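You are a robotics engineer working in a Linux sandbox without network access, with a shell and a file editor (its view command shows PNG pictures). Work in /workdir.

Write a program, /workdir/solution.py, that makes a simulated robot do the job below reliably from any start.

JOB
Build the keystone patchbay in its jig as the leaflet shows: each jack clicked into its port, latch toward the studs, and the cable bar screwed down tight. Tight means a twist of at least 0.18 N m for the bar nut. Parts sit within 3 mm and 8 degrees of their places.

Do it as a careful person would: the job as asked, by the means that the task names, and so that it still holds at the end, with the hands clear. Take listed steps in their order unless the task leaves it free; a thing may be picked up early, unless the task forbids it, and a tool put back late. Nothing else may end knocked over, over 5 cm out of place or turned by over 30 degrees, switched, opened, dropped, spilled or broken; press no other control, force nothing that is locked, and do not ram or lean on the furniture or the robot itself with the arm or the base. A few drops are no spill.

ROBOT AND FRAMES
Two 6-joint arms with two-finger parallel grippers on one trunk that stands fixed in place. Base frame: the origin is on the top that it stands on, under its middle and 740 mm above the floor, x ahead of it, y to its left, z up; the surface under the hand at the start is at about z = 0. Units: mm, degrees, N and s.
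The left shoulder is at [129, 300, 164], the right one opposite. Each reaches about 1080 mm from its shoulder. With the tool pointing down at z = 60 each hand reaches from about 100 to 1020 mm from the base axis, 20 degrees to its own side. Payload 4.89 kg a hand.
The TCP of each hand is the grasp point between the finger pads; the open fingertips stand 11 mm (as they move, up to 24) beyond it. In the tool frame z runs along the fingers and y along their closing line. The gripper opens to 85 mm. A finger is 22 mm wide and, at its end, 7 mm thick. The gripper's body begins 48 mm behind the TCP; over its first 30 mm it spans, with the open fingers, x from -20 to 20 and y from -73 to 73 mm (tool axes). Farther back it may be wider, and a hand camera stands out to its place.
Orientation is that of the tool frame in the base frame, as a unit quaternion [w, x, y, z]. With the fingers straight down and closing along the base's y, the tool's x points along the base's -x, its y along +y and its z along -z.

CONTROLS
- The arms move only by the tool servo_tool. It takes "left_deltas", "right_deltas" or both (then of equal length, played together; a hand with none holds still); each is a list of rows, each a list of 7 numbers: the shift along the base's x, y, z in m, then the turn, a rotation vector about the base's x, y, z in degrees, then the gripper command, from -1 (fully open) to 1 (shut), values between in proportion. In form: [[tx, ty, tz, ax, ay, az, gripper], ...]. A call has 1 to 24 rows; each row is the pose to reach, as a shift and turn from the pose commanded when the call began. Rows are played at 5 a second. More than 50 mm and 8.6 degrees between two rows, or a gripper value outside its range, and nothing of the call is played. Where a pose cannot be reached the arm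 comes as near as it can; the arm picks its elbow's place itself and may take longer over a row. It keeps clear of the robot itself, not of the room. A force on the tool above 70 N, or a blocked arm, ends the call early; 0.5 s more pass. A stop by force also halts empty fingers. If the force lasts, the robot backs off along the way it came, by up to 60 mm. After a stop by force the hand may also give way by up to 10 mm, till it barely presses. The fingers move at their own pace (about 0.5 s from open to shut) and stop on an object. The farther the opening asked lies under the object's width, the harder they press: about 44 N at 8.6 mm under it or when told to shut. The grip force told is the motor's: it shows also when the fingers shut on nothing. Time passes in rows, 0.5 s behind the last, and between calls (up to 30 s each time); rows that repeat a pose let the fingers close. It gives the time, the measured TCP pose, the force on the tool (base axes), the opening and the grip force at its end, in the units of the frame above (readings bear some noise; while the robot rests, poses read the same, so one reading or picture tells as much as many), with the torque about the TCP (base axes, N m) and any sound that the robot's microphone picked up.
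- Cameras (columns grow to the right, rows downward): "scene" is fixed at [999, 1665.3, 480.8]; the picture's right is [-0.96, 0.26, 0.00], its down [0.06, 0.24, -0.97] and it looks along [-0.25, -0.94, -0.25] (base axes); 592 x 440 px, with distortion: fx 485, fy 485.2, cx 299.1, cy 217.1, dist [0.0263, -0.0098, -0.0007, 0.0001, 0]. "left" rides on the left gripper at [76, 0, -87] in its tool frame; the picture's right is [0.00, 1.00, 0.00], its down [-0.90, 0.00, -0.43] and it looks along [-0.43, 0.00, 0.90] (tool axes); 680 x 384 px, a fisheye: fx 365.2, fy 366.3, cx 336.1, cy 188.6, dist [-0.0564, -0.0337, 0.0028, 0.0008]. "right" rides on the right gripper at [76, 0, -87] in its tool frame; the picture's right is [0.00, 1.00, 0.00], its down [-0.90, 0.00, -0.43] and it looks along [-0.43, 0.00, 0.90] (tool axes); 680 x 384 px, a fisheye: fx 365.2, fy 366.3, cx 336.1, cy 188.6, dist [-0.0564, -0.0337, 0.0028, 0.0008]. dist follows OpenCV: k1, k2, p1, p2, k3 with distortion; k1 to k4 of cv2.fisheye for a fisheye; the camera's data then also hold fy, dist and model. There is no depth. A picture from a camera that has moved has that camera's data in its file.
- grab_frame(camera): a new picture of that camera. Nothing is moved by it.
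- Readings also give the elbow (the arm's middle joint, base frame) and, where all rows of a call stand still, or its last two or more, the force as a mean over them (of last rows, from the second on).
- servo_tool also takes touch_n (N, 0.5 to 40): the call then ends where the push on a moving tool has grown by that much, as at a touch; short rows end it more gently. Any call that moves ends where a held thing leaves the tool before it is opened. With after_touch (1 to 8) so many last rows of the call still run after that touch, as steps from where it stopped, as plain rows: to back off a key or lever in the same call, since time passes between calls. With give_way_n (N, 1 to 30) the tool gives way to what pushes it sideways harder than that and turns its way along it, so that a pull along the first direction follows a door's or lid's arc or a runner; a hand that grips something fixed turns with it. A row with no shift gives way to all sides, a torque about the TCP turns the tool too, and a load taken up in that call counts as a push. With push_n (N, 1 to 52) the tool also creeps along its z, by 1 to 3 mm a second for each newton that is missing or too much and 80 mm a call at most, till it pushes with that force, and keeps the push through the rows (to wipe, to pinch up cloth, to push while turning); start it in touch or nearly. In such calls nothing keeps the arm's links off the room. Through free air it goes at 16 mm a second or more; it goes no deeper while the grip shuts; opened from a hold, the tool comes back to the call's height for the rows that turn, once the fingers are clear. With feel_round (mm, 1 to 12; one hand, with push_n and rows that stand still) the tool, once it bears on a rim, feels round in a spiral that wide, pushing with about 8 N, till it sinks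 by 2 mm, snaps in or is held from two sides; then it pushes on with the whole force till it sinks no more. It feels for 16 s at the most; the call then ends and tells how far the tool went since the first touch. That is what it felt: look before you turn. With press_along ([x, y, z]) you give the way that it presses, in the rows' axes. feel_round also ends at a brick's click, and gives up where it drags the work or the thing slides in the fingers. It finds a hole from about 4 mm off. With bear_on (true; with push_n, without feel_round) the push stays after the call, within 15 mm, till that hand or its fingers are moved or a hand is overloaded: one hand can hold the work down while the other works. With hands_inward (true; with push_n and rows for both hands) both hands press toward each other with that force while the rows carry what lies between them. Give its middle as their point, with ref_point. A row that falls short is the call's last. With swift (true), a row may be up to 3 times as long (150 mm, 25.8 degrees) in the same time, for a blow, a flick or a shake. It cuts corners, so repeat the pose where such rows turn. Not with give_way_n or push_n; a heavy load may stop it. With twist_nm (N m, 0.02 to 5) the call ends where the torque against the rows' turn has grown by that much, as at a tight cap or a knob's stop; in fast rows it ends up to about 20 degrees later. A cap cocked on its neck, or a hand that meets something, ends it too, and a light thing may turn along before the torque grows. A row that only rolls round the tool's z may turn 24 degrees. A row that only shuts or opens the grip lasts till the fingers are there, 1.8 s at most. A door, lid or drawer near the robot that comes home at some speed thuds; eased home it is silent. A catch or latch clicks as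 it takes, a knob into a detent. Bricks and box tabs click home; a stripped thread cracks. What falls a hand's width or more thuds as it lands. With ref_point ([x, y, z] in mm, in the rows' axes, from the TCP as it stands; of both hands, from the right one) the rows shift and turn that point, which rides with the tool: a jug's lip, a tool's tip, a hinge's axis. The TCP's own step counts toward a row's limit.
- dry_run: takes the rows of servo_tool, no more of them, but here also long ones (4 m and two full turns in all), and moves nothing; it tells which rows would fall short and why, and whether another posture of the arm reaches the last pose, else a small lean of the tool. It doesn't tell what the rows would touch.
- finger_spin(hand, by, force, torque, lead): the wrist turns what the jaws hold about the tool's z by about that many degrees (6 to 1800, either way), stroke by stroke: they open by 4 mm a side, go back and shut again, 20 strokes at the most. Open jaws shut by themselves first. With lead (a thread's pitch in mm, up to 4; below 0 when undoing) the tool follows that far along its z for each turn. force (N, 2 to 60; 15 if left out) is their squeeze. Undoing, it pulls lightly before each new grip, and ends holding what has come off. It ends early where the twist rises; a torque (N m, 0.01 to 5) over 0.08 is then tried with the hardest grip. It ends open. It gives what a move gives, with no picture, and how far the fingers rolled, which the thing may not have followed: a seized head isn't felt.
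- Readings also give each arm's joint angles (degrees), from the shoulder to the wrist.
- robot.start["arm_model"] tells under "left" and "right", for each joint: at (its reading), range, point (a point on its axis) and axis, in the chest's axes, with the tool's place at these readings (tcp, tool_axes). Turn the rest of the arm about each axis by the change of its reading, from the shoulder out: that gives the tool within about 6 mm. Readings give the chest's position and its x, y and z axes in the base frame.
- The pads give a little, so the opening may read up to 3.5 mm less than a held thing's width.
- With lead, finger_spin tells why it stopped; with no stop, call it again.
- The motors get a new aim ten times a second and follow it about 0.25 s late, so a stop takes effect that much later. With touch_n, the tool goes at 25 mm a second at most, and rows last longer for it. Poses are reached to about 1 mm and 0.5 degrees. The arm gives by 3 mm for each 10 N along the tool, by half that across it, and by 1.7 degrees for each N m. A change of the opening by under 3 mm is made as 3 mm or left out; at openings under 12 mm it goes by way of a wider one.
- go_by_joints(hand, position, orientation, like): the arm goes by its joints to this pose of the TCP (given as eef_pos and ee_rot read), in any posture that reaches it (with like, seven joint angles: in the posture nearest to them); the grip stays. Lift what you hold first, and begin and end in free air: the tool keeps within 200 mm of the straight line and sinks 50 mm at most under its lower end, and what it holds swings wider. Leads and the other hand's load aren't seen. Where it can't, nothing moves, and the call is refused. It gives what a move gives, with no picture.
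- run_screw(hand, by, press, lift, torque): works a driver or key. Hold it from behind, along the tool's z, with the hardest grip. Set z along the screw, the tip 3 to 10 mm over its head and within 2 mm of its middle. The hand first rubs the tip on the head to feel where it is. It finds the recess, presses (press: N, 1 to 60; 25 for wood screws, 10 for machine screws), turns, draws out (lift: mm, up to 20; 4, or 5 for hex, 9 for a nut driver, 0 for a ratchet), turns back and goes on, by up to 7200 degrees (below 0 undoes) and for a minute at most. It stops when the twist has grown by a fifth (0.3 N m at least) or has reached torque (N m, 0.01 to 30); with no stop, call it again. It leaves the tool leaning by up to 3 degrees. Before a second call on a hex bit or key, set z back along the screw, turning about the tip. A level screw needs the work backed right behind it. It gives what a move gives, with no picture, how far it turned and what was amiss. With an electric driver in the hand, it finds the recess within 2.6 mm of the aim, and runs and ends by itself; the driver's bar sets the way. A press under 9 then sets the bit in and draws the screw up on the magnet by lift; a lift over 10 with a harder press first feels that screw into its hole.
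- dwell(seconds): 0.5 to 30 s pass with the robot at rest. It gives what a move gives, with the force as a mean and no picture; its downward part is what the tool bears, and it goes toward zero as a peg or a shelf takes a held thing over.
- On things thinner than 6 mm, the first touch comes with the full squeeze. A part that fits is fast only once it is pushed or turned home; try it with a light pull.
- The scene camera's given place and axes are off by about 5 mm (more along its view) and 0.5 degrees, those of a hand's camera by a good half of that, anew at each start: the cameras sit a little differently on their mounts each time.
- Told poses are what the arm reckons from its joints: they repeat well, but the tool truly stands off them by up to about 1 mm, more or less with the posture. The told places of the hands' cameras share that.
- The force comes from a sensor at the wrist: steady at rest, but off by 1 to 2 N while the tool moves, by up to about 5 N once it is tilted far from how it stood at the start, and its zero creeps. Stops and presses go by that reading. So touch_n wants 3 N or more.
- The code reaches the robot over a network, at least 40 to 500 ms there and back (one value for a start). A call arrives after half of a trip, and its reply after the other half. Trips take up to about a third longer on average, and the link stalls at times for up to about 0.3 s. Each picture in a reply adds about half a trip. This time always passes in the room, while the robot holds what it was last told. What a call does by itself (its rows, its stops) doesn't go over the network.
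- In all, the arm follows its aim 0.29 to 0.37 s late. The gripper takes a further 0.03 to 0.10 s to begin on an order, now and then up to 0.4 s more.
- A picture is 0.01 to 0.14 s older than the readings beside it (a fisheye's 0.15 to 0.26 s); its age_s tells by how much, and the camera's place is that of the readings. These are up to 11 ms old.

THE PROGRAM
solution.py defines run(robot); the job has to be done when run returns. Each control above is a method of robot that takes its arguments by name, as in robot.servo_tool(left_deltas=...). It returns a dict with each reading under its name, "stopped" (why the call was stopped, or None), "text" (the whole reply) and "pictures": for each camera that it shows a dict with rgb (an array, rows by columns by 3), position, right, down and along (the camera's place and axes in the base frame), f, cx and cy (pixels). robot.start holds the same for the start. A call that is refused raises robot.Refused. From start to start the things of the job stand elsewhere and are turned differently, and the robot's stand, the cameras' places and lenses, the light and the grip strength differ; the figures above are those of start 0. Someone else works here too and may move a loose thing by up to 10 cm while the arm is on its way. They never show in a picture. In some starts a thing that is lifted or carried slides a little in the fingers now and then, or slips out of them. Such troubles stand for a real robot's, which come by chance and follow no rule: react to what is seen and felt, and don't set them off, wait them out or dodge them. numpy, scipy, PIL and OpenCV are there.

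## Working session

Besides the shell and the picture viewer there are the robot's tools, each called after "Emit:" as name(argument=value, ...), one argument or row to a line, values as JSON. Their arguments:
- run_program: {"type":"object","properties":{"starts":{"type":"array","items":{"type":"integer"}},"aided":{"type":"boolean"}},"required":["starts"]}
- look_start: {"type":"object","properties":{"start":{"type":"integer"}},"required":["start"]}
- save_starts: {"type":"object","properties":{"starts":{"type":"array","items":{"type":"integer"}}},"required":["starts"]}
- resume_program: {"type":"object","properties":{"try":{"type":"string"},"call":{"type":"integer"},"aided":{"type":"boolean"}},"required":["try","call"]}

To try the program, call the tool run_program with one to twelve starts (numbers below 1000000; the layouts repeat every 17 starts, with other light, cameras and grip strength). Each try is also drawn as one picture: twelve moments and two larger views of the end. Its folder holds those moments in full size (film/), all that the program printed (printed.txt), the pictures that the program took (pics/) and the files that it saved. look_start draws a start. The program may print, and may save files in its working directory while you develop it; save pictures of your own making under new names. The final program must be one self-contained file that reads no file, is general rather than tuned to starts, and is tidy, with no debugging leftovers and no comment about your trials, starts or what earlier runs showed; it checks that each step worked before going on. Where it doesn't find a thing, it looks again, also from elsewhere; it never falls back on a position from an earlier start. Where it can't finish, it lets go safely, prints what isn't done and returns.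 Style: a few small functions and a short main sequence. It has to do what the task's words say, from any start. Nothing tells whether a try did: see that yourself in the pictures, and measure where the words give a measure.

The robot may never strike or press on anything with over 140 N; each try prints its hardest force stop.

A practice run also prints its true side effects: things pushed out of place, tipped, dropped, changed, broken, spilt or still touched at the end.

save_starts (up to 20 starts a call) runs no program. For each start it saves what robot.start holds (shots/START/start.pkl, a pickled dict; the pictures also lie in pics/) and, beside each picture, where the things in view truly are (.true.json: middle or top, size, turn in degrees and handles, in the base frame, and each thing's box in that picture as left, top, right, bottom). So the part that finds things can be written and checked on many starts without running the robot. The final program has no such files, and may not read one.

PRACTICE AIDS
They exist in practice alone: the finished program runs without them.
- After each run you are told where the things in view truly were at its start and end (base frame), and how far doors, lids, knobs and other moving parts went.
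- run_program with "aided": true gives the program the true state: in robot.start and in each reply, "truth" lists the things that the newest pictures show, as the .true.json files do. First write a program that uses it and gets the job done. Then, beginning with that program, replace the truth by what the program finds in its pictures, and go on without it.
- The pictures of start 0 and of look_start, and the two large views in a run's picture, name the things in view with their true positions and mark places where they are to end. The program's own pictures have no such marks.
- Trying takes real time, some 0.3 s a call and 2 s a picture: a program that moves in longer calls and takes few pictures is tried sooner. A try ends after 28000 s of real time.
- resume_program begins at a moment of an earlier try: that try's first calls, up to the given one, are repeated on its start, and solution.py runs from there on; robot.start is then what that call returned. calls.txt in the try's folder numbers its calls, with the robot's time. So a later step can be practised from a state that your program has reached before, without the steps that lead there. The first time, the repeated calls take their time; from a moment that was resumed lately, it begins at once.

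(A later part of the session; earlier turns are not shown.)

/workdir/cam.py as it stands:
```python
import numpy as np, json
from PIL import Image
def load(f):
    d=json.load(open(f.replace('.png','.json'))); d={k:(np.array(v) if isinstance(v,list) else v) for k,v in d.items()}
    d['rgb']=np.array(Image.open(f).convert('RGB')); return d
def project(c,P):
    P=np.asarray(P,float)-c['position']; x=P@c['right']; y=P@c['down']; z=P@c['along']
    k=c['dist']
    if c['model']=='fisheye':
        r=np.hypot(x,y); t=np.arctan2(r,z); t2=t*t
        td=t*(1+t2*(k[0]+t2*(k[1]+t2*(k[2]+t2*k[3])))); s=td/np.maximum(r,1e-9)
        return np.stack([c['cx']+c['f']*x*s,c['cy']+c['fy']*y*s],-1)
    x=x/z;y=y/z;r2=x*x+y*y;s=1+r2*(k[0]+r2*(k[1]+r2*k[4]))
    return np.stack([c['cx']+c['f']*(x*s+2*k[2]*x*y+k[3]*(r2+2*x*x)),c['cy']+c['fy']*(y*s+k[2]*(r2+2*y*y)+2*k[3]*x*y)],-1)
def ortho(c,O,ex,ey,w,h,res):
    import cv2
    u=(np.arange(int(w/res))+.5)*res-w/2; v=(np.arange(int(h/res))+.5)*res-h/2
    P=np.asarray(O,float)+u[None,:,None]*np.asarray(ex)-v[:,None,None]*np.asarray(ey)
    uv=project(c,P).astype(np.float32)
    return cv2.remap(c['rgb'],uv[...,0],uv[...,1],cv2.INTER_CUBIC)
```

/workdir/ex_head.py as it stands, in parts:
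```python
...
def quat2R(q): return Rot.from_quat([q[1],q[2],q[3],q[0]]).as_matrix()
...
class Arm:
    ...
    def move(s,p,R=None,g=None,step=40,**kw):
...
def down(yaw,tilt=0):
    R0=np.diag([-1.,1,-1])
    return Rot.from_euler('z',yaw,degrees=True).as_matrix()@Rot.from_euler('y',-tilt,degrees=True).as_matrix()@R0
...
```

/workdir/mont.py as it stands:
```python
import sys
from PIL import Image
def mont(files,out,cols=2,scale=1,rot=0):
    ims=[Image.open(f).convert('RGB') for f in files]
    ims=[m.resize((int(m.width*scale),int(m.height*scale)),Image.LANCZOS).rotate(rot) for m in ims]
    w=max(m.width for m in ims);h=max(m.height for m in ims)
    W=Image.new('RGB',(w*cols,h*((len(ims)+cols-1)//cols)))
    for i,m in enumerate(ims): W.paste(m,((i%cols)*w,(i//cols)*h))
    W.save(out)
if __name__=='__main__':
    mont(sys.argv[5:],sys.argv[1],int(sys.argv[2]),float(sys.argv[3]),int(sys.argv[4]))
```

```bash
cd /workdir; python3 -c "
import pickle,numpy as np
np.set_printoptions(suppress=True,precision=3)
for s in [0,1,2,3,4,5,6,7,8,10,11,12,13,14,15,16]:
    st=pickle.load(open(f'shots/{s}/start.pkl','rb'))
    p=st['pictures']; l=p['left']
    print(s,list(p),p['scene']['rgb'].shape,l['rgb'].shape,l['f'],l['fy'],l['cx'],l['cy'],l['dist'],l['model'],l['position']-st['left_eef_pos'],l['along'],st['chest position'],[k for k in st if 'head' in k], list(st['arm_model']))
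"
python3 mont.py v/a.png 2 1.5 0 runs/004_start8/pics/000_scene.png shots/13/pics/000_scene.png shots/5/pics/000_scene.png shots/2/pics/000_scene.png
```

```text
0 ['scene', 'right', 'left'] (440, 592, 3) (384, 680, 3) 365.2 366.3 336.1 188.6 [-0.056 -0.034  0.003  0.001] fisheye [-76.9   0.3  87.1] [ 0.431 -0.    -0.902] [0.0, -0.0, 164.0] [] ['left', 'right']
1 ['scene', 'right', 'left'] (440, 592, 3) (384, 680, 3) 365.2 366.3 336.1 188.6 [-0.056 -0.034  0.003  0.001] fisheye [-76.4   0.   86.7] [ 0.43  -0.001 -0.903] [0.1, 0.1, 164.1] [] ['left', 'right']
2 ['scene', 'right', 'left'] (440, 592, 3) (384, 680, 3) 365.2 366.3 336.1 188.6 [-0.056 -0.034  0.003  0.001] fisheye [-76.    0.   86.8] [ 0.429 -0.001 -0.903] [0.2, 0.1, 164.1] [] ['left', 'right']
3 ['scene', 'right', 'left'] (440, 592, 3) (384, 680, 3) 365.2 366.3 336.1 188.6 [-0.056 -0.034  0.003  0.001] fisheye [-76.2  -0.2  86.4] [ 0.429 -0.001 -0.903] [0.1, -0.1, 164.0] [] ['left', 'right']
4 ['scene', 'right', 'left'] (440, 592, 3) (384, 680, 3) 365.2 366.3 336.1 188.6 [-0.056 -0.034  0.003  0.001] fisheye [-76.1   0.   86.9] [ 0.43   0.001 -0.903] [-0.1, 0.0, 163.9] [] ['left', 'right']
5 ['scene', 'right', 'left'] (440, 592, 3) (384, 680, 3) 365.2 366.3 336.1 188.6 [-0.056 -0.034  0.003  0.001] fisheye [-76.4  -0.3  87.1] [ 0.428 -0.001 -0.904] [-0.0, -0.2, 163.9] [] ['left', 'right']
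6 ['scene', 'right', 'left'] (440, 592, 3) (384, 680, 3) 365.2 366.3 336.1 188.6 [-0.056 -0.034  0.003  0.001] fisheye [-76.3  -0.6  86.8] [ 0.433  0.002 -0.901] [-0.0, -0.2, 164.0] [] ['left', 'right']
7 ['scene', 'right', 'left'] (440, 592, 3) (384, 680, 3) 365.2 366.3 336.1 188.6 [-0.056 -0.034  0.003  0.001] fisheye [-76.5   0.4  86.6] [ 0.431 -0.    -0.902] [-0.1, -0.2, 164.0] [] ['left', 'right']
8 ['scene', 'right', 'left'] (440, 592, 3) (384, 680, 3) 365.2 366.3 336.1 188.6 [-0.056 -0.034  0.003  0.001] fisheye [-76.6  -0.2  86.8] [ 0.431  0.003 -0.902] [-0.2, -0.0, 164.0] ['head pan, tilt'] ['left', 'right']
10 ['scene', 'right', 'left'] (440, 592, 3) (384, 680, 3) 365.2 366.3 336.1 188.6 [-0.056 -0.034  0.003  0.001] fisheye [-76.1  -0.2  86.8] [ 0.428 -0.    -0.904] [0.1, 0.0, 164.0] [] ['left', 'right']
11 ['scene', 'right', 'left'] (440, 592, 3) (384, 680, 3) 365.2 366.3 336.1 188.6 [-0.056 -0.034  0.003  0.001] fisheye [-76.5  -0.2  86.9] [ 0.431  0.    -0.903] [-0.1, 0.0, 164.0] [] ['left', 'right']
12 ['scene', 'right', 'left'] (440, 592, 3) (384, 680, 3) 365.2 366.3 336.1 188.6 [-0.056 -0.034  0.003  0.001] fisheye [-76.6   0.1  87. ] [ 0.43  -0.001 -0.903] [-0.1, 0.0, 164.2] [] ['left', 'right']
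13 ['scene', 'right', 'left'] (440, 592, 3) (384, 680, 3) 365.2 366.3 336.1 188.6 [-0.056 -0.034  0.003  0.001] fisheye [-76.3   0.1  87. ] [ 0.43   0.001 -0.903] [-0.1, 0.0, 164.1] ['head pan, tilt'] ['left', 'right']
14 ['scene', 'right', 'left'] (440, 592, 3) (384, 680, 3) 365.2 366.3 336.1 188.6 [-0.056 -0.034  0.003  0.001] fisheye [-76.1  -0.4  87.1] [ 0.43   0.001 -0.903] [0.3, 0.0, 164.0] [] ['left', 'right']
15 ['scene', 'right', 'left'] (440, 592, 3) (384, 680, 3) 365.2 366.3 336.1 188.6 [-0.056 -0.034  0.003  0.001] fisheye [-75.9  -0.1  87.2] [ 0.43  -0.    -0.903] [-0.2, 0.1, 164.0] [] ['left', 'right']
16 ['scene', 'right', 'left'] (440, 592, 3) (384, 680, 3) 365.2 366.3 336.1 188.6 [-0.056 -0.034  0.003  0.001] fisheye [-76.2   0.5  86.7] [ 0.428 -0.001 -0.904] [0.0, -0.1, 164.0] [] ['left', 'right']
```

View /workdir/v/a.png

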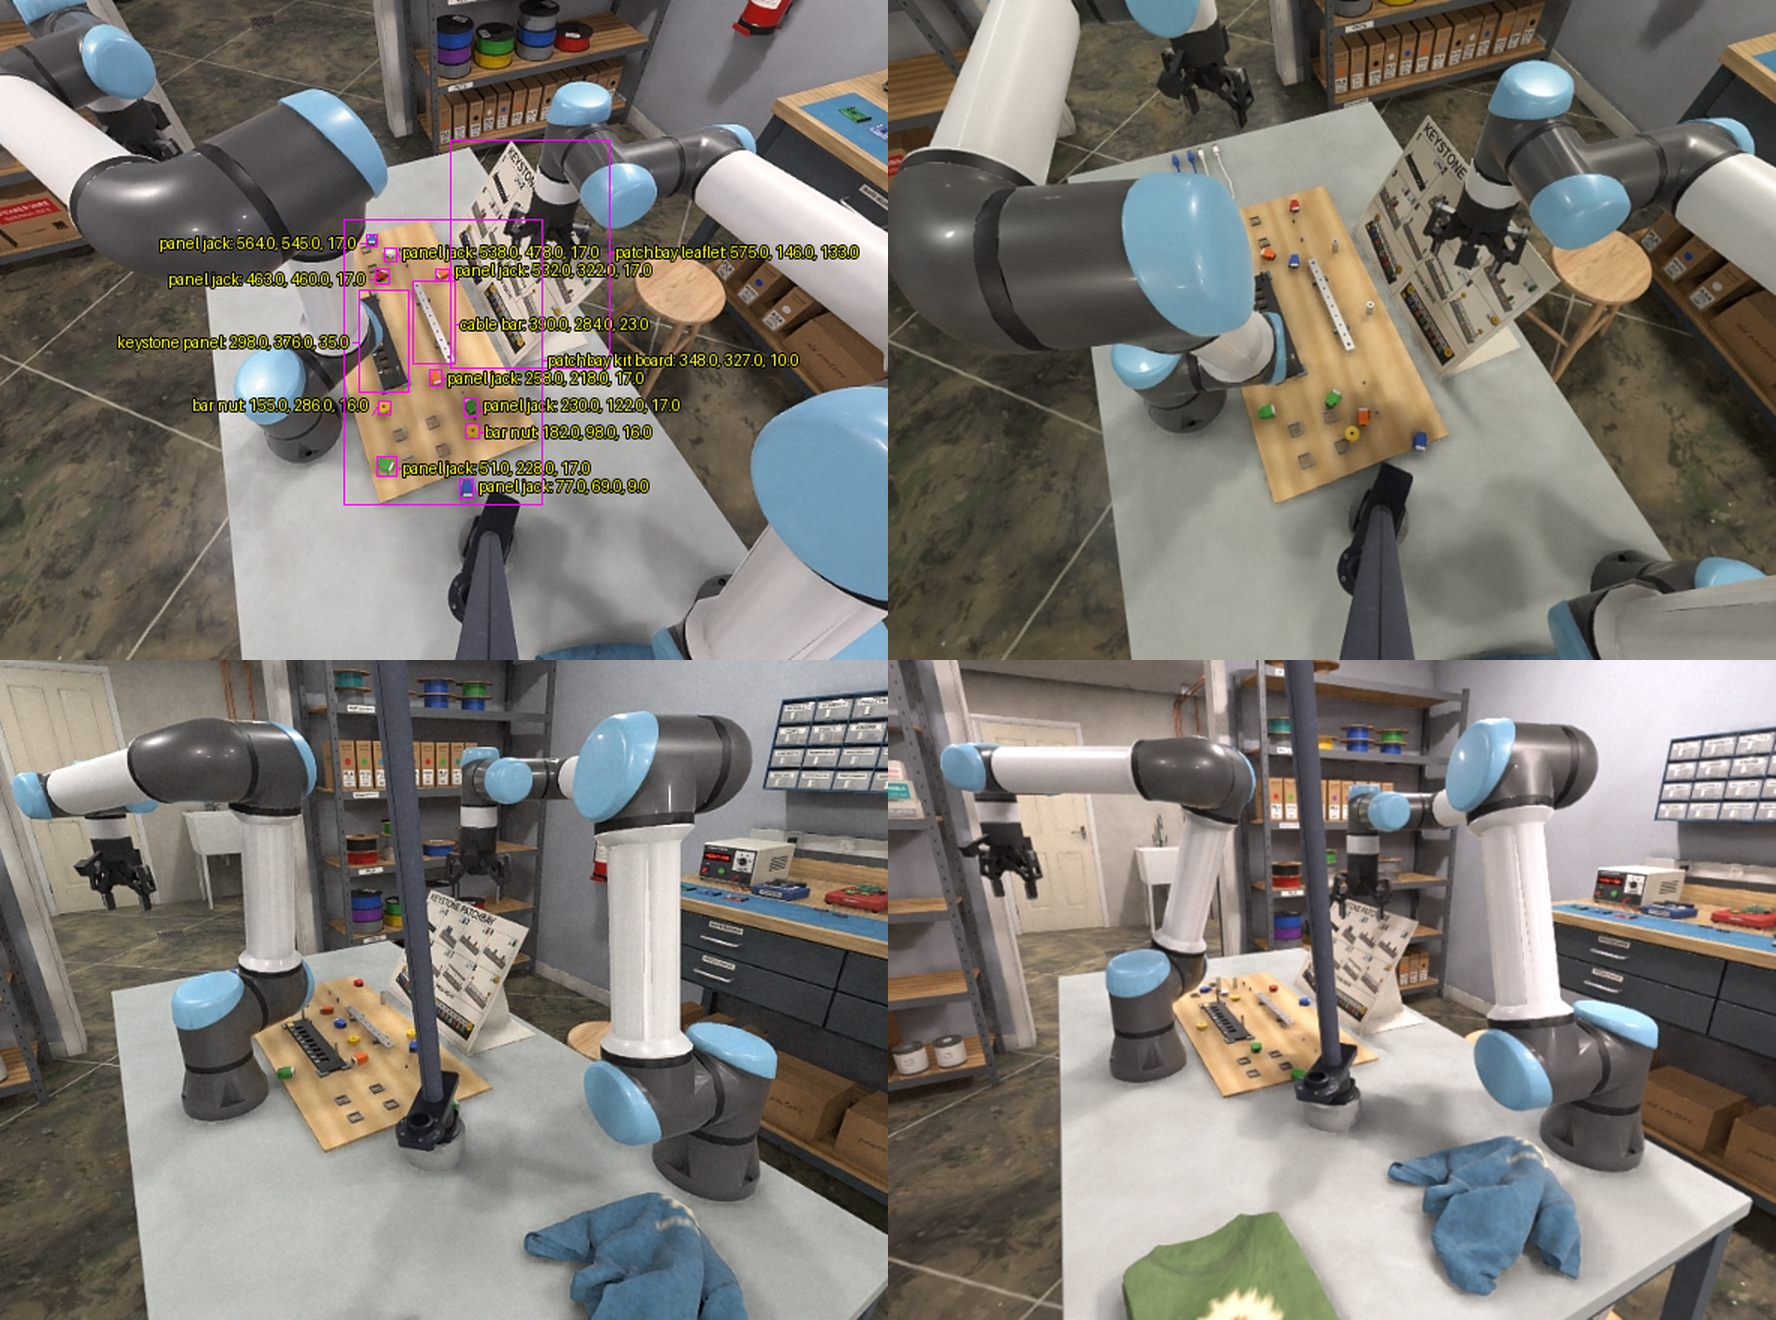

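```bash
cd /workdir; cat > o1.py <<'E'
from cam import *
import cv2
ex=np.array([-.70711,-.70711,0]); ey=np.array([.70711,-.70711,0])
P=np.array([298.2,376.2,0])
def grid(im,w,h,res,x0=0,y0=0,st=10):
    im=im.copy()
    for x in np.arange(np.ceil((x0-w/2)/st)*st,x0+w/2,st):
        u=int(round((x-x0+w/2)/res)); cv2.line(im,(u,0),(u,8),(255,0,0),1); cv2.line(im,(u,im.shape[0]//2-3),(u,im.shape[0]//2+3),(255,0,0),1)
        if x%(2*st)==0: cv2.putText(im,str(int(x)),(u-10,20),0,.4,(255,0,0))
    for y in np.arange(np.ceil((y0-h/2)/st)*st,y0+h/2,st):
        v=int(round((h/2-(y-y0))/res)); cv2.line(im,(0,v),(8,v),(255,0,0),1); cv2.putText(im,str(int(y)),(10,v+4),0,.4,(255,0,0))
    return im
c=load('runs/002_start0/pics/044_left.png'); c2=load('runs/002_start0/pics/037_left.png'); c3=load('runs/002_start0/pics/006_left.png')
a=grid(ortho(c,P+[0,0,16],ex,ey,300,80,1/6),300,80,1/6)
b=grid(ortho(c2,P+[0,0,16],ex,ey,300,80,1/6),300,80,1/6)
d=grid(ortho(c3,P+[0,0,25]+ey*130,ex,ey,300,60,1/6),300,60,1/6,0,130)
Image.fromarray(np.vstack([a,b,d])).save('v/a.png')
c=load('runs/002_start0/pics/034_left.png');c2=load('runs/002_start0/pics/041_left.png')
a=grid(ortho(c,P+[0,0,12]+ey*70-ex*220,ex,ey,300,360,1/3),300,360,1/3,-220,70)
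b=grid(ortho(c2,P+[0,0,12]+ey*70+ex*220,ex,ey,300,360,1/3),300,360,1/3,220,70)
Image.fromarray(np.hstack([a,b])).save('v/b.png')
E
python3 o1.py
```

```text
(no output)
```

View /workdir/v/a.png

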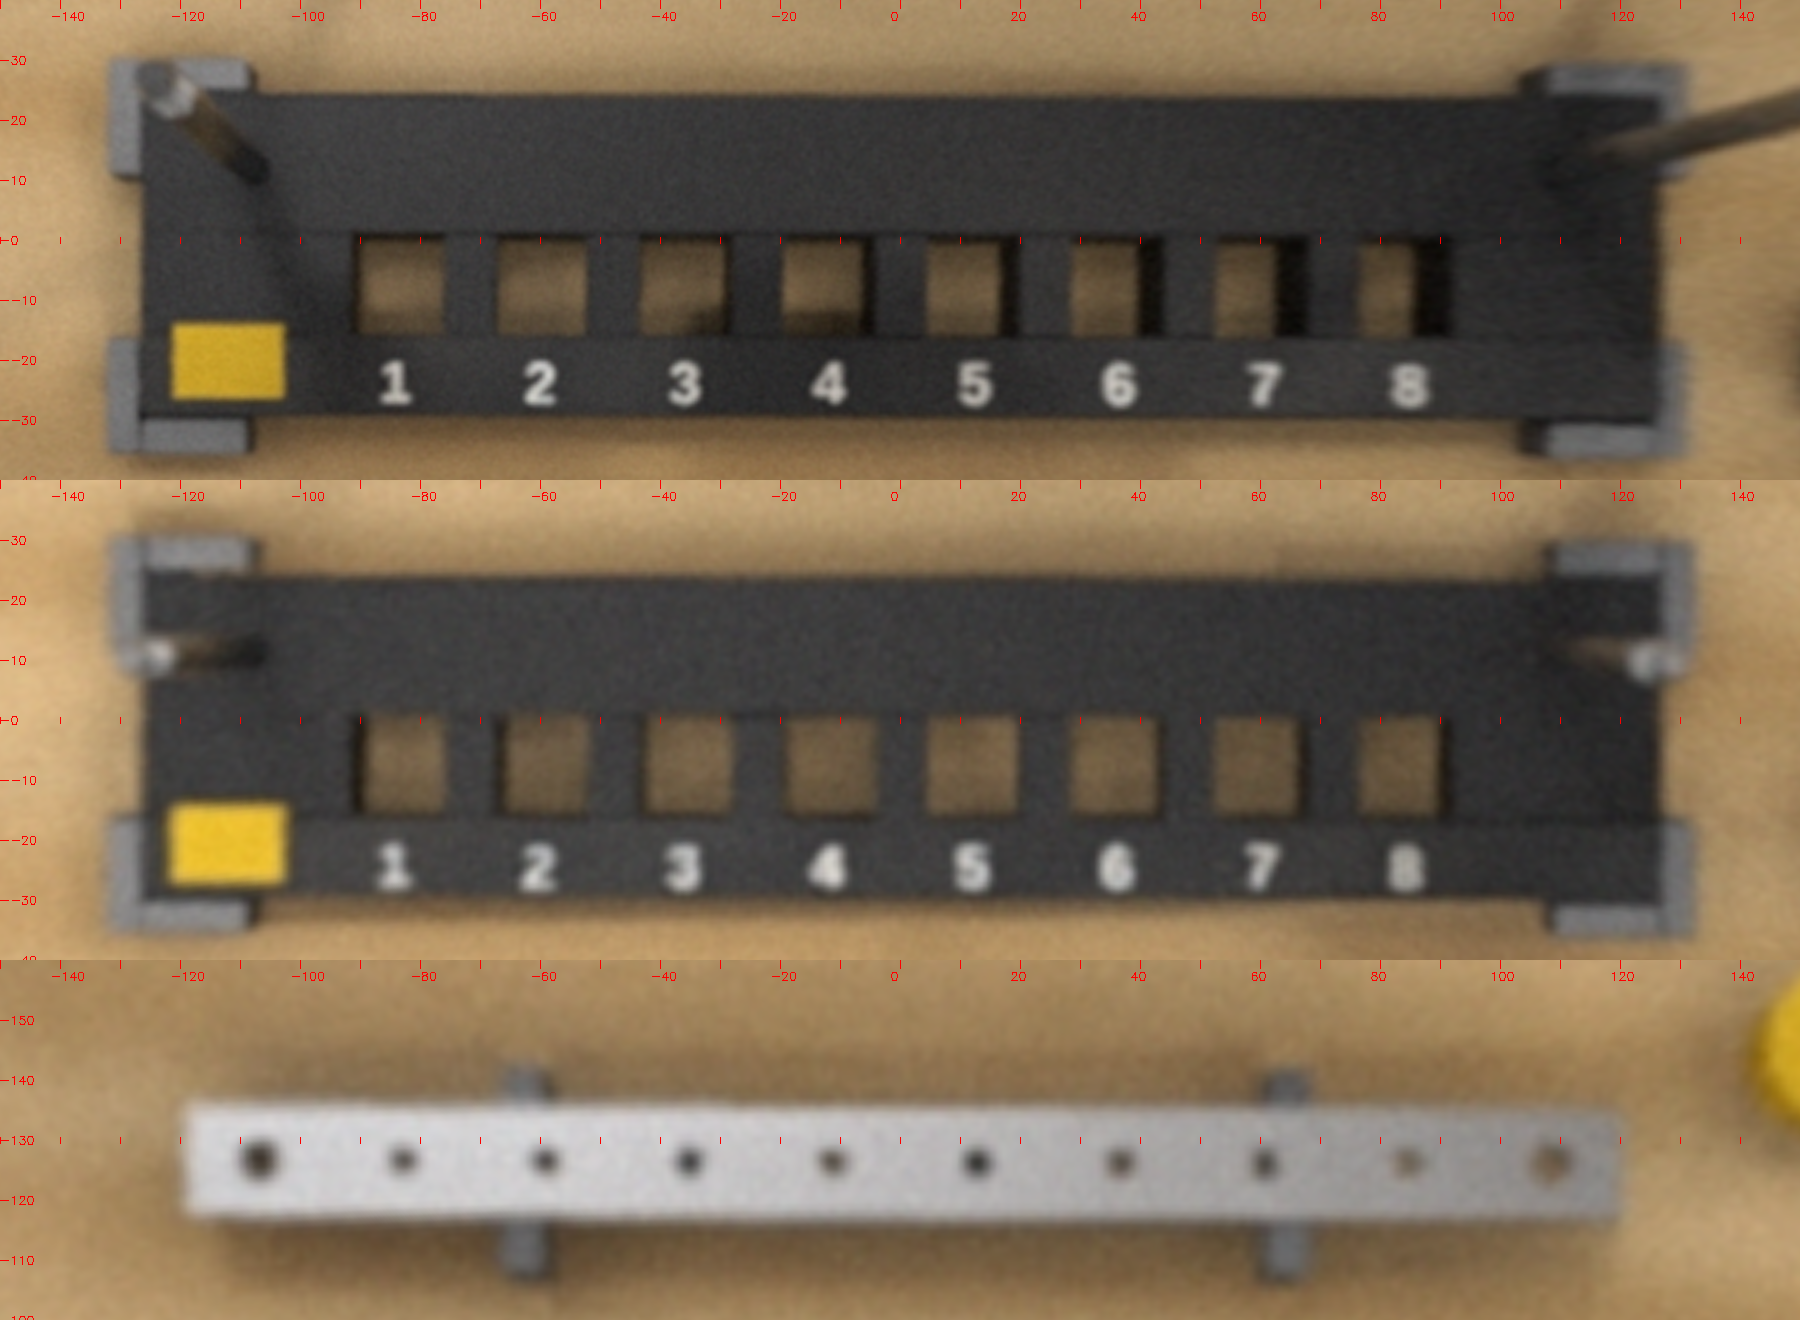

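View /workdir/v/b.png

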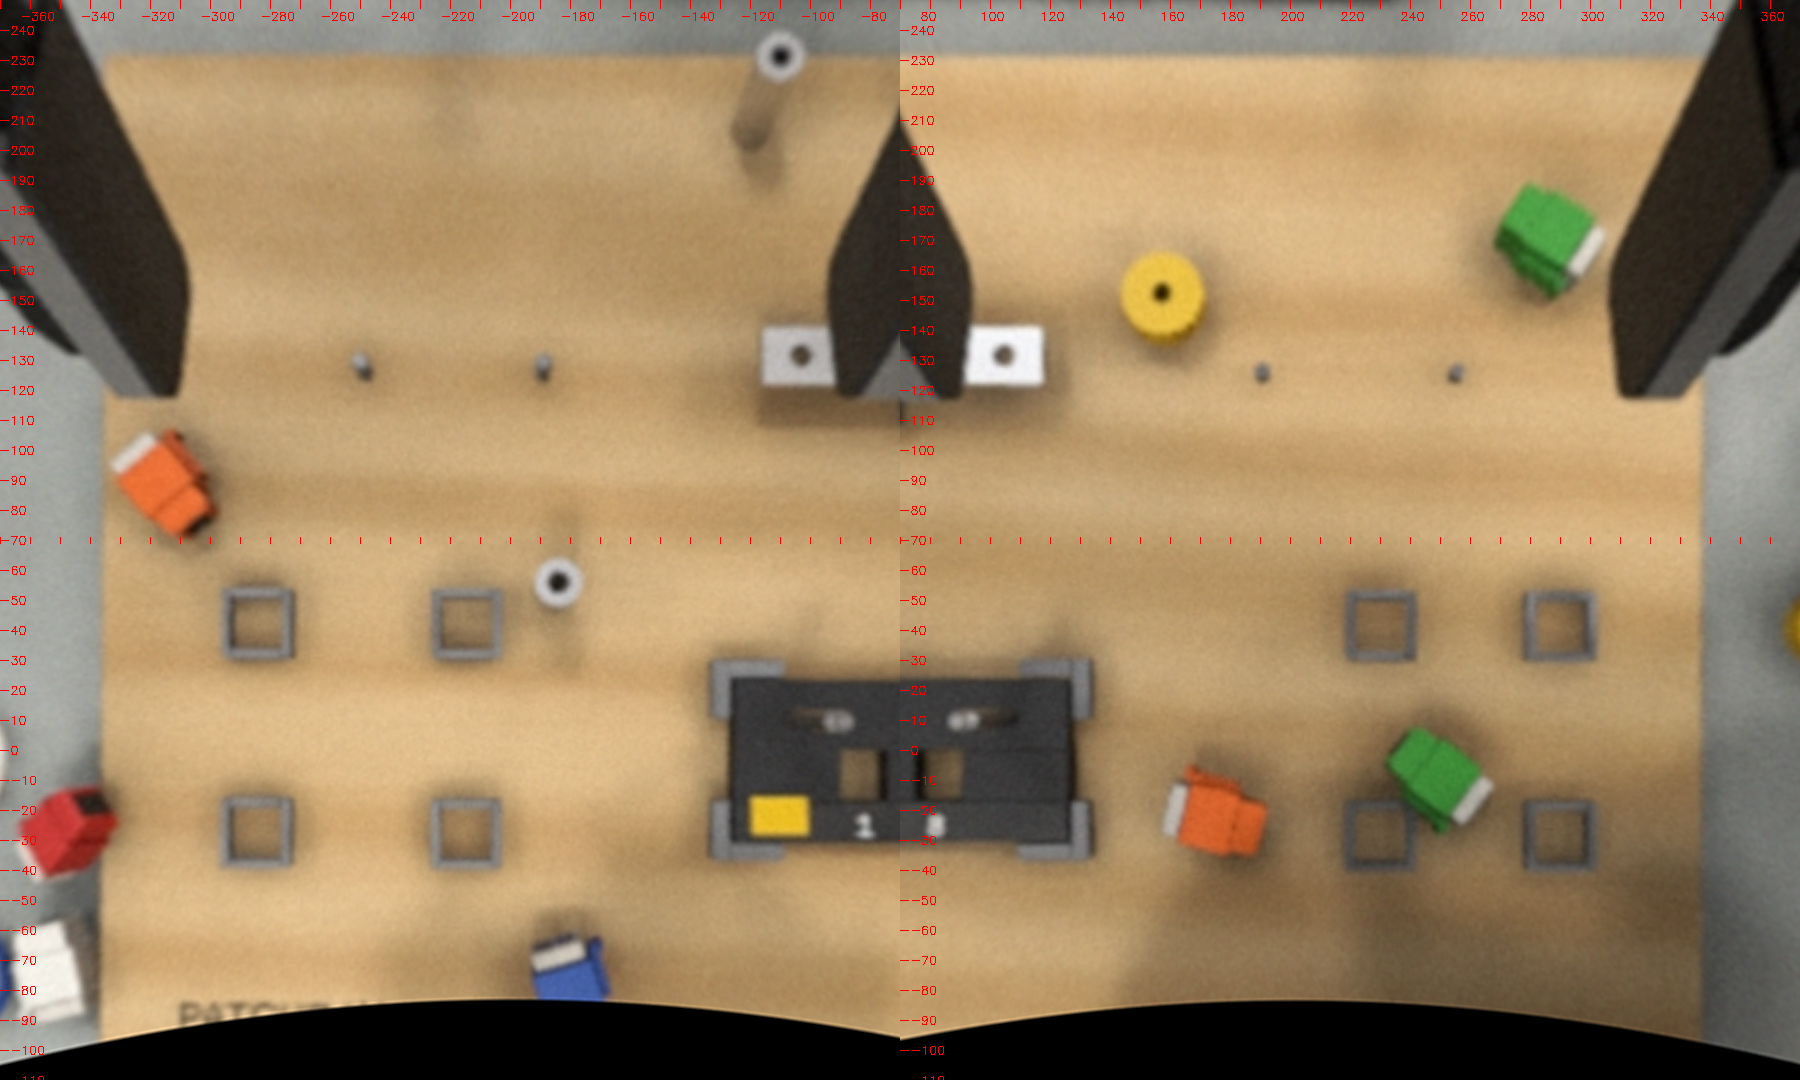

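```bash
cd /workdir; cat > kin0.py <<'E'
import numpy as np
def ik(side,p,R,flip=1):
    B=np.array([60,420.*side,164]); z=R[:,2]; W=p-242*z-B
    r=np.hypot(W[0],W[1])
    if r<135: return None
    psi=np.arctan2(W[1],W[0])+side*np.arcsin(134/r)
    u=np.array([np.cos(psi),np.sin(psi),0]); n=np.array([-u[1],u[0],0])
    a=np.cross(z,n); a=flip*a/np.linalg.norm(a)
    w=W-100*a; x,h=w@u,w[2]
    c=(x*x+h*h-425**2-392**2)/(2*425*392)
    if abs(c)>1: return None
    el=np.arccos(c); sh=np.arctan2(x,h)-np.arctan2(392*np.sin(el),425+392*c)
    w1=sh+el-np.arctan2(-a[2],a@u)
    w2=np.arctan2(flip*np.linalg.norm(np.cross(z,n)),-side*(z@n))
    w3=np.arctan2(side*(a@R[:,1])*-1,-(a@R[:,0]))
    return np.degrees([-side*psi,sh,el,w1,w2,w3])
if __name__=='__main__':
    import pickle
    from ex_head import *
    for i in range(0,33,3):
        r=pickle.load(open(f'runs/003_start0/v{i:02d}.pkl','rb'))
        print(ik(1,np.array(r['left_eef_pos']),quat2R(r['left_ee_rot'])),np.delete(r['left_joint angles'],2))
    for s in (0,1,2):
        r=pickle.load(open(f'shots/{s}/start.pkl','rb'))
        print(ik(-1,np.array(r['right_eef_pos']),quat2R(r['right_ee_rot'])),np.delete(r['right_joint angles'],2))
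    print(pickle.load(open(f'runs/003_start0/v00.pkl','rb')).keys())
E
python3 kin0.py
```

```text
Traceback (most recent call last):
  File "/workdir/kin0.py", line 22, in <module>
    print(ik(1,np.array(r['left_eef_pos']),quat2R(r['left_ee_rot'])),np.delete(r['left_joint angles'],2))
                        ~^^^^^^^^^^^^^^^^
KeyError: 'left_eef_pos'
```

```bash
cd /workdir; python3 -c "
import pickle
r=pickle.load(open('runs/003_start0/v00.pkl','rb')); print({k:(v if k not in('pictures','truth') else '') for k,v in r.items()})"
cat > t_kin.py <<'E'
import pickle,re
from ex_head import *
from kin0 import ik
poses=[(90,-25),(90,20),(45,-25),(45,20),(0,-25),(0,20),(-45,-25),(-45,20),(-90,-25),(-90,20)]
ls=[l for l in open('runs/003_start0/printed.txt') if l.startswith('left t')]
for (y,t),l in zip(poses,ls):
    m=re.findall(r'\[([^\]]*)\]',l); p=np.array(eval(m[1])); q=np.array(eval(m[3]))
    print(ik(1,p,down(y,t)),np.delete(q,2))
for s in (0,1,2):
    r=pickle.load(open(f'shots/{s}/start.pkl','rb'))
    print(ik(-1,np.array(r['right_eef_pos']),quat2R(r['right_ee_rot'])),np.delete(r['right_joint angles'],2))
E
python3 t_kin.py
```

```text
{'stopped': None, 'text': 'taken', 'taken': '', 'truth': '', 'pictures': ''}
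[-59.73   1.61 131.99 111.67  77.7   27.88] [-59.6   1.6 131.9 111.6  77.8  27.9]
[-34.35  -5.59 149.71 155.72 106.4   53.97] [-34.2  -5.5 149.7 155.8 106.6  54. ]
[-46.12   8.58 123.03 106.61  90.47  -1.02] [-46.2   8.5 123.1 106.6  90.3  -1.1]
[-47.14 -11.79 157.72 165.92  89.27  -2.01] [-47.1 -11.7 157.8 166.3  89.4  -1.8]
[-33.63   8.69 124.14 111.61 103.53 -31.08] [-33.7   8.6 124.2 111.7 103.4 -31.2]
[-61.15 -17.   156.56 149.51  72.57 -59.62] [-61.3 -17.  156.6 149.5  72.4 -59.6]
[-24.99   3.24 134.74 128.92 113.4  -68.11] [-24.9   3.3 134.7 128.8 113.4 -68.1]
[ -62.56  -11.59  147.09  129.24   70.97 -108.61] [ -62.7  -11.6  147.1  129.3   70.9 -108.6]
[ -25.75   -4.75  150.87  157.58  112.37 -118.02] [ -25.7   -4.7  150.8  157.4  112.5 -117.7]
[ -55.7    -3.27  136.67  116.66   78.89 -147.34] [ -55.7   -3.3  136.7  116.7   78.8 -147.3]
[42.51 10.09 88.57 98.73 89.92 42.51] [42.5 10.1 88.5 98.7 90.  42.6]
[34.15 13.84 82.77 96.71 90.06 34.15] [34.1 13.8 82.8 96.7 90.  34.1]
[38.36 19.23 79.41 98.64 90.   38.36] [38.4 19.2 79.4 98.7 90.  38.4]
```

```bash
cd /workdir; cat ex_head.py > solution.py; sed -n '2,/^    return np.degrees/p' kin0.py >> solution.py; cat >> solution.py <<'E'
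import re
def lean(yaw,tx,ty):
    return Rot.from_rotvec([tx,ty,0],degrees=True).as_matrix()@down(yaw)
def test(robot,A,side,p,yaw,tx=0,ty=0):
    p=np.array(p,float)
    q=ik(side,p,lean(yaw,tx,ty))
    if q is None: return 'noik',q
    y0=np.degrees(np.arctan2(-A.R[1,0],-A.R[0,0]))
    q0=ik(side,A.p,A.R)
    guess=y0+side*((q[5]-q[0])-(q0[5]-q0[0]))
    yaw=guess+(yaw-guess+180)%360-180
    R=lean(yaw,tx,ty); rows=[]
    top=p+[0,0,100]
    for f in np.linspace(0,1,9)[1:]:
        rows.append([*((top-A.p)*f/1000),*Rot.from_matrix(lean(y0+(yaw-y0)*f,tx*f,ty*f)@A.R.T).as_rotvec(degrees=True),-1])
    rows.append([*((p-A.p)/1000),*rows[-1][3:]])
    t=robot.dry_run(**{A.n+'_deltas':rows})['text']
    return t,q
def short(t):
    if t.startswith('every'): return 'ok'
    if t=='noik': return t
    m=re.search(r'\(row (\d+): ([^;]*); short by ([\d.]+)',t)
    return f"r{m.group(1)}:{m.group(2)[-14:].replace(' ','_')}:{float(m.group(3)):.0f}"+('!' if 'another' in t else '') if m else t
def run(robot):
    L=Arm(robot,'left'); Rr=Arm(robot,'right')
    Rr.move(Rr.p+[0,0,80]); Rr.move([400,-250,360])
    L.move([330,200,200],down(-45))
    seen=set()
    for P in ([298,376,0],[263,341,0]):
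        P=np.array(P)
        for x in (-84,-12,36,60,84):
            for yaw in (45,-135):
                t,q=test(robot,L,1,P+ex*x-ey*5+ez*40,yaw); print('port',P,x,yaw,short(t),q)
                if short(t)!='ok' and len(seen)<8: seen.add(t); print(t)
        for x in (-108,108):
            print('stud',P,x,[short(test(robot,L,1,P+ex*x+ey*14+ez*60,yaw)[0]) for yaw in range(-180,180,30)])
    for p in [(37,90,15),(52,70,15),(0,121,15),(101,-5,15),(-15,181,22),(36,228,22),(87,257,22),(135,338,22),(163,263,22),(155,286,22),(185,373,22),(212,375,22),(222,427,22),(243,449,40),(154,-21,22)]:
        print('L',p,[short(test(robot,L,1,p,yaw)[0]) for yaw in range(-180,180,45)])
    L.move([450,500,300],down(0))
    Rr.move([300,0,300],down(45))
    for p in [(37,90,15),(52,70,15),(0,121,15),(101,-5,15),(-15,181,22),(36,228,22),(87,257,22),(135,338,22),(163,263,22),(155,286,22),(185,373,22),(212,375,22),(222,427,22),(243,449,40),(154,-21,22)]:
        print('R',p,[short(test(robot,Rr,-1,p,yaw)[0]) for yaw in range(-180,180,45)])
E
```

```text
(no output)
```

Emit:
run_program(
  starts=[0],
)

```text
start 0: the program ran to its end; ended at 32 s after 297 calls; force stops 0; side effects: none; picture: runs/005_start0/film.png
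truly, at the start (base frame, mm): spacer tube middle [469.0, 469.0, 25.0], turned -79.0 degrees; spacer tube middle [534.0, 310.0, 25.0], turned -91.0 degrees; cable bar middle [390.0, 284.0, 23.0], turned -135.0 degrees; panel jack middle [372.0, 555.0, 17.0], turned -169.0 degrees; panel jack middle [488.0, 252.0, 17.0], turned 98.0 degrees; panel jack middle [583.0, 533.0, 17.0], turned -146.0 degrees; panel jack middle [219.0, 56.0, 17.0], turned 55.0 degrees; panel jack middle [499.0, 678.0, 9.0], turned 4.0 degrees; panel jack middle [529.0, 639.0, 13.0], turned 45.0 degrees; panel jack middle [163.0, 263.0, 17.0], turned -110.0 degrees; panel jack middle [120.0, 207.0, 18.0], turned -83.0 degrees; bar nut middle [293.0, 158.0, 16.0], turned -115.0 degrees; bar nut middle [61.0, 75.0, 8.0], turned -117.0 degrees; patchbay leaflet middle [535.0, 99.0, 133.0], turned -136.0 degrees; keystone panel middle [298.0, 376.0, 35.0], turned -135.0 degrees; patchbay kit board middle [348.0, 327.0, 10.0], turned -135.0 degrees
truly, at the end (base frame, mm): spacer tube middle [469.0, 469.0, 25.0], turned -79.0 degrees; spacer tube middle [534.0, 310.0, 25.0], turned -91.0 degrees; cable bar middle [390.0, 284.0, 23.0], turned -135.0 degrees; panel jack middle [372.0, 555.0, 17.0], turned -169.0 degrees; panel jack middle [488.0, 252.0, 17.0], turned 98.0 degrees; panel jack middle [583.0, 533.0, 17.0], turned -146.0 degrees; panel jack middle [219.0, 56.0, 17.0], turned 55.0 degrees; panel jack middle [499.0, 678.0, 9.0], turned 4.0 degrees; panel jack middle [529.0, 639.0, 13.0], turned 45.0 degrees; panel jack middle [163.0, 263.0, 17.0], turned -110.0 degrees; panel jack middle [120.0, 207.0, 18.0], turned -83.0 degrees; bar nut middle [293.0, 158.0, 16.0], turned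 -115.0 degrees; bar nut middle [61.0, 75.0, 8.0], turned -117.0 degrees; patchbay leaflet middle [535.0, 99.0, 133.0], turned -136.0 degrees; keystone panel middle [298.0, 376.0, 35.0], turned -135.0 degrees; patchbay kit board middle [348.0, 327.0, 10.0], turned -135.0 degrees
 ["r9:e_robot's_body:47", 'ok', 'ok', "r9:e_robot's_body:89", "r9:e_robot's_body:47", "r8:e_robot's_body:16", 'ok', "r9:e_robot's_body:89"]
R (0, 121, 15) ["r8:e_robot's_body:17", "r8:e_robot's_body:17", "r8:e_robot's_body:17", "r8:e_robot's_body:17", "r8:e_robot's_body:17", "r8:e_robot's_body:17", "r8:e_robot's_body:19", "r8:e_robot's_body:17"]
R (101, -5, 15) ['ok', 'ok', "r9:e_robot's_body:45", 'ok', "r9:e_robot's_body:44", 'ok', "r9:e_robot's_body:45", 'ok']
R (-15, 181, 22) ['ok', 'r8:_the_other_arm:44!', 'ok', 'ok', 'ok', 'ok', 'ok', 'ok']
R (36, 228, 22) ['r6:_the_other_arm:28', 'r6:_the_other_arm:50', 'r6:_the_other_arm:17', 'r5:_the_other_arm:11', 'r5:_the_other_arm:12', 'r6:_the_other_arm:24', 'r6:_the_other_arm:14', 'r6:_the_other_arm:14']
R (87, 257, 22) ['r6:_the_other_arm:27', 'r6:_the_other_arm:45', 'r6:_the_other_arm:48', 'r5:_the_other_arm:10', 'r5:_the_other_arm:21', 'r5:_the_other_arm:18', 'r6:_the_other_arm:27', 'r6:_the_other_arm:27']
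R (135, 338, 22) ['r6:_the_other_arm:53', 'r6:_the_other_arm:54', 'r5:_the_other_arm:30', 'r5:_the_other_arm:10', 'r5:_the_other_arm:44', 'r5:_the_other_arm:47', 'r5:_the_other_arm:39', 'r5:_the_other_arm:6']
R (163, 263, 22) ['r6:_the_other_arm:8', 'r6:_the_other_arm:13', 'r6:_the_other_arm:35', 'r6:_the_other_arm:19', 'r6:_the_other_arm:39', 'r6:_the_other_arm:43', 'r6:_the_other_arm:26', 'r6:_the_other_arm:8']
R (155, 286, 22) ['r6:_the_other_arm:22', 'r6:_the_other_arm:22', 'r6:_the_other_arm:48', 'r6:_the_other_arm:32', 'r5:_the_other_arm:13', 'r5:_the_other_arm:14', 'r6:_the_other_arm:47', 'r6:_the_other_arm:23']
R (185, 373, 22) ['r6:_the_other_arm:44', 'r6:_the_other_arm:43', 'r5:_the_other_arm:19', 'r5:_the_other_arm:13', 'r5:_the_other_arm:19', 'r5:_the_other_arm:41', 'r5:_the_other_arm:41', 'r5:_the_other_arm:19']
R (212, 375, 22) ['r6:_the_other_arm:21', 'r6:_the_other_arm:21', 'r5:_the_other_arm:8', 'r5:_the_other_arm:7', 'r6:_the_other_arm:39', 'r5:_the_other_arm:26', 'r5:_the_other_arm:28', 'r5:_the_other_arm:8']
R (222, 427, 22) ['r6:_the_other_arm:38', 'r6:_the_other_arm:12', 'r6:_the_other_arm:39', 'r5:_the_other_arm:13', 'r6:_the_other_arm:59', 'r5:_the_other_arm:34', 'r5:_the_other_arm:42', 'r5:_the_other_arm:33']
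R (243, 449, 40) ['r9:_the_other_arm:20', 'r9:_the_other_arm:19', 'r6:_the_other_arm:29', 'r7:_the_other_arm:13', 'r6:_the_other_arm:30', 'r7:_the_other_arm:50', 'r5:_the_other_arm:21', 'r5:_the_other_arm:17']
R (154, -21, 22) ['ok', 'ok', 'ok', 'ok', 'ok', 'ok', 'ok', 'ok']
```

```bash
cd /workdir; sed "s/e_robot's_body/B/g; s/_the_other_arm/O/g; s/[\"']//g" runs/005_start0/printed.txt | sed -n '4,$p' | cut -c1-330 | grep -v '^R (\(36\|87\|135\|163\|155\|185\|212\|222\|243\)'
```

```text
port [298 376   0] -84 45 ok [-30.75 -12.82 151.95 139.12  90.    14.25]
port [298 376   0] -84 -135 ok [ -30.75  -12.82  151.95  139.12   90.   -165.75]
port [298 376   0] -12 45 ok [-25.65 -25.55 158.17 132.62  90.    19.35]
port [298 376   0] -12 -135 ok [ -25.65  -25.55  158.17  132.62   90.   -160.65]
port [298 376   0] 36 45 r9:B:40 [-20.19 -35.05 160.96 125.91  90.    24.81]
left hand would fall short: row 9 (row 9: the arm would meet the robots body; short by 40.0 mm and 0.0 degrees; no clear posture reaches the last pose from here; it does with the tool turned by [-11.0, 11.0, 0.0] degrees about the base axes)
port [298 376   0] 36 -135 r9:B:19 [ -20.19  -35.05  160.96  125.91   90.   -155.19]
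left hand would fall short: row 9 (row 9: the arm would meet the robots body; short by 19.0 mm and 0.0 degrees; no clear posture reaches the last pose from here; it does with the tool turned by [11.0, 11.0, 0.0] degrees about the base axes)
port [298 376   0] 60 45 r9:B:67 [-16.49 -39.54 161.89 122.35  90.    28.51]
left hand would fall short: row 9 (row 9: the arm would meet the robots body; short by 67.0 mm and 0.0 degrees; no clear posture reaches the last pose from here; it does with the tool turned by [0.0, 15.0, 0.0] degrees about the base axes)
port [298 376   0] 60 -135 r9:B:25 [ -16.49  -39.54  161.89  122.35   90.   -151.49]
left hand would fall short: row 9 (row 9: the arm would meet the robots body; short by 25.0 mm and 0.0 degrees; no clear posture reaches the last pose from here; it does with the tool turned by [11.0, 11.0, 0.0] degrees about the base axes)
port [298 376   0] 84 45 r9:B:77 [-11.97 -43.35 162.52 119.17  90.    33.03]
left hand would fall short: row 9 (row 9: the arm would meet the robots body; short by 77.0 mm and 0.0 degrees; no clear posture reaches the last pose from here; it does with the tool turned by [0.0, 15.0, 0.0] degrees about the base axes)
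port [298 376   0] 84 -135 r9:B:30 [ -11.97  -43.35  162.52  119.17   90.   -146.97]
left hand would fall short: row 9 (row 9: the arm would meet the robots body; short by 30.0 mm and 0.0 degrees; no clear posture reaches the last pose from here; it does with the tool turned by [11.0, 11.0, 0.0] degrees about the base axes)
stud [298 376   0] -108 [r7:_the_shoulder):6!, r8:_the_shoulder):5!, ok, ok, ok, ok, ok, ok, ok, ok, ok, r8:_the_shoulder):7!]
stud [298 376   0] 108 [r7:_the_shoulder):2!, ok, ok, ok, ok, ok, r9:B:52, r9:B:20, ok, ok, ok, r8:_the_shoulder):4]
port [263 341   0] -84 45 ok [-27.56 -21.29 156.46 135.17  90.    17.44]
port [263 341   0] -84 -135 ok [ -27.56  -21.29  156.46  135.17   90.   -162.56]
port [263 341   0] -12 45 r9:B:43 [-19.98 -35.34 161.03 125.69  90.    25.02]
left hand would fall short: row 9 (row 9: the arm would meet the robots body; short by 43.0 mm and 0.0 degrees; no clear posture reaches the last pose from here; it does with the tool turned by [-11.0, 11.0, 0.0] degrees about the base axes)
port [263 341   0] -12 -135 r9:B:19 [ -19.98  -35.34  161.03  125.69   90.   -154.98]
left hand would fall short: row 9 (row 9: the arm would meet the robots body; short by 19.0 mm and 0.0 degrees; no clear posture reaches the last pose from here; it does with the tool turned by [11.0, 11.0, 0.0] degrees about the base axes)
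port [263 341   0] 36 45 r9:B:77 [-11.66 -43.56 162.55 118.99  90.    33.34]
left hand would fall short: row 9 (row 9: the arm would meet the robots body; short by 77.0 mm and 0.0 degrees; no clear posture reaches the last pose from here; it does with the tool turned by [0.0, 15.0, 0.0] degrees about the base axes)
port [263 341   0] 36 -135 r9:B:30 [ -11.66  -43.56  162.55  118.99   90.   -146.66]
left hand would fall short: row 9 (row 9: the arm would meet the robots body; short by 30.0 mm and 0.0 degrees; no clear posture reaches the last pose from here; it does with the tool turned by [11.0, 11.0, 0.0] degrees about the base axes)
port [263 341   0] 60 45 r9:B:73 [ -6.14 -46.16 162.9  116.74  90.    38.86]
left hand would fall short: row 9 (row 9: the arm would meet the robots body; short by 73.0 mm and 0.0 degrees; no clear posture reaches the last pose from here; it does with the tool turned by [0.0, 15.0, 0.0] degrees about the base axes)
port [263 341   0] 60 -135 r9:B:33 [  -6.14  -46.16  162.9   116.74   90.   -141.14]
port [263 341   0] 84 45 r9:B:50 [  0.35 -47.25 163.03 115.78  90.    45.35]
port [263 341   0] 84 -135 r9:B:34 [   0.35  -47.25  163.03  115.78   90.   -134.65]
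stud [263 341   0] -108 [r7:_the_shoulder):6!, ok, ok, ok, ok, ok, ok, ok, ok, ok, ok, r8:_the_shoulder):5!]
stud [263 341   0] 108 [ok, ok, ok, ok, ok, r9:B:49, r9:B:55, ok, ok, ok, ok, r8:_the_shoulder):2]
L (37, 90, 15) [r9:B:46, ok, ok, r9:B:46, r9:B:46, r8:B:8, ok, r9:B:46]
L (52, 70, 15) [r9:B:46, ok, ok, r9:B:90, r9:B:46, r8:B:10, ok, r9:B:90]
L (0, 121, 15) [ok, ok, ok, ok, ok, ok, ok, r8:_the_shoulder):6!]
L (101, -5, 15) [ok, ok, r9:B:45, ok, r9:B:44, ok, r9:B:45, r8:_the_shoulder):4!]
L (-15, 181, 22) [r9:B:5, r9:B:5, r9:B:5, r9:B:5, r9:B:5, r9:B:5, r9:B:5, r9:B:5]
L (36, 228, 22) [r6:B:10!, r6:B:14, r9:B:99, r7:B:26, r8:B:16!, r7:B:33!, r6:B:14!, r8:B:35!]
L (87, 257, 22) [r6:B:5, r6:B:18, r6:B:7, r7:B:26, r7:B:34, r7:B:25, r6:B:15, r6:B:18]
L (135, 338, 22) [noik, noik, noik, noik, noik, noik, noik, noik]
L (163, 263, 22) [r9:B:100, r7:B:5!, r7:B:6, r8:B:9, r8:B:25, r8:B:13!, r7:B:7, r9:B:95]
L (155, 286, 22) [r8:B:24, r7:B:29, r7:B:27, r7:B:3, r7:B:18, r8:B:26, r7:B:24, r7:B:28]
L (185, 373, 22) [noik, noik, noik, noik, noik, noik, noik, noik]
L (212, 375, 22) [r6:B:10, r8:B:31, r6:B:10, r7:B:31, r7:B:15, r7:B:25, r7:B:14, r6:B:8]
L (222, 427, 22) [r6:B:21, r6:B:16, r6:B:22, r6:B:18, r7:B:25, r6:B:4, r7:B:26, r6:B:10]
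L (243, 449, 40) [r7:B:33, r6:_the_shoulder):7, r7:B:27, r7:B:34, r7:B:11, r7:B:11, r7:B:11, r7:B:22]
L (154, -21, 22) [ok, ok, ok, ok, ok, ok, ok, r8:_the_shoulder):3!]
left t 21.5 want [450. 500. 300.] got [450.0, 499.9, 299.4] F [0.1, 0.7, -0.2] gap 85.2 0.0 [-31.2, -15.9, 0.0, 110.5, 94.8, 90.1, -31.0] None
right t 24.0 want [300.   0. 300.] got [299.6, 0.3, 299.7] F [-0.3, -0.4, 0.4] gap 85.2 0.1 [44.2, -3.3, 0.0, 100.1, 96.8, 90.0, -0.6] None
R (37, 90, 15) [r9:B:47, r9:B:22, r9:B:22, r9:B:47, r9:B:47, r8:B:14, r9:B:23, r9:B:47]
R (52, 70, 15) [r9:B:47, ok, ok, r9:B:89, r9:B:47, r8:B:16, ok, r9:B:89]
R (0, 121, 15) [r8:B:17, r8:B:17, r8:B:17, r8:B:17, r8:B:17, r8:B:17, r8:B:19, r8:B:17]
R (101, -5, 15) [ok, ok, r9:B:45, ok, r9:B:44, ok, r9:B:45, ok]
R (-15, 181, 22) [ok, r8:O:44!, ok, ok, ok, ok, ok, ok]
R (154, -21, 22) [ok, ok, ok, ok, ok, ok, ok, ok]
```

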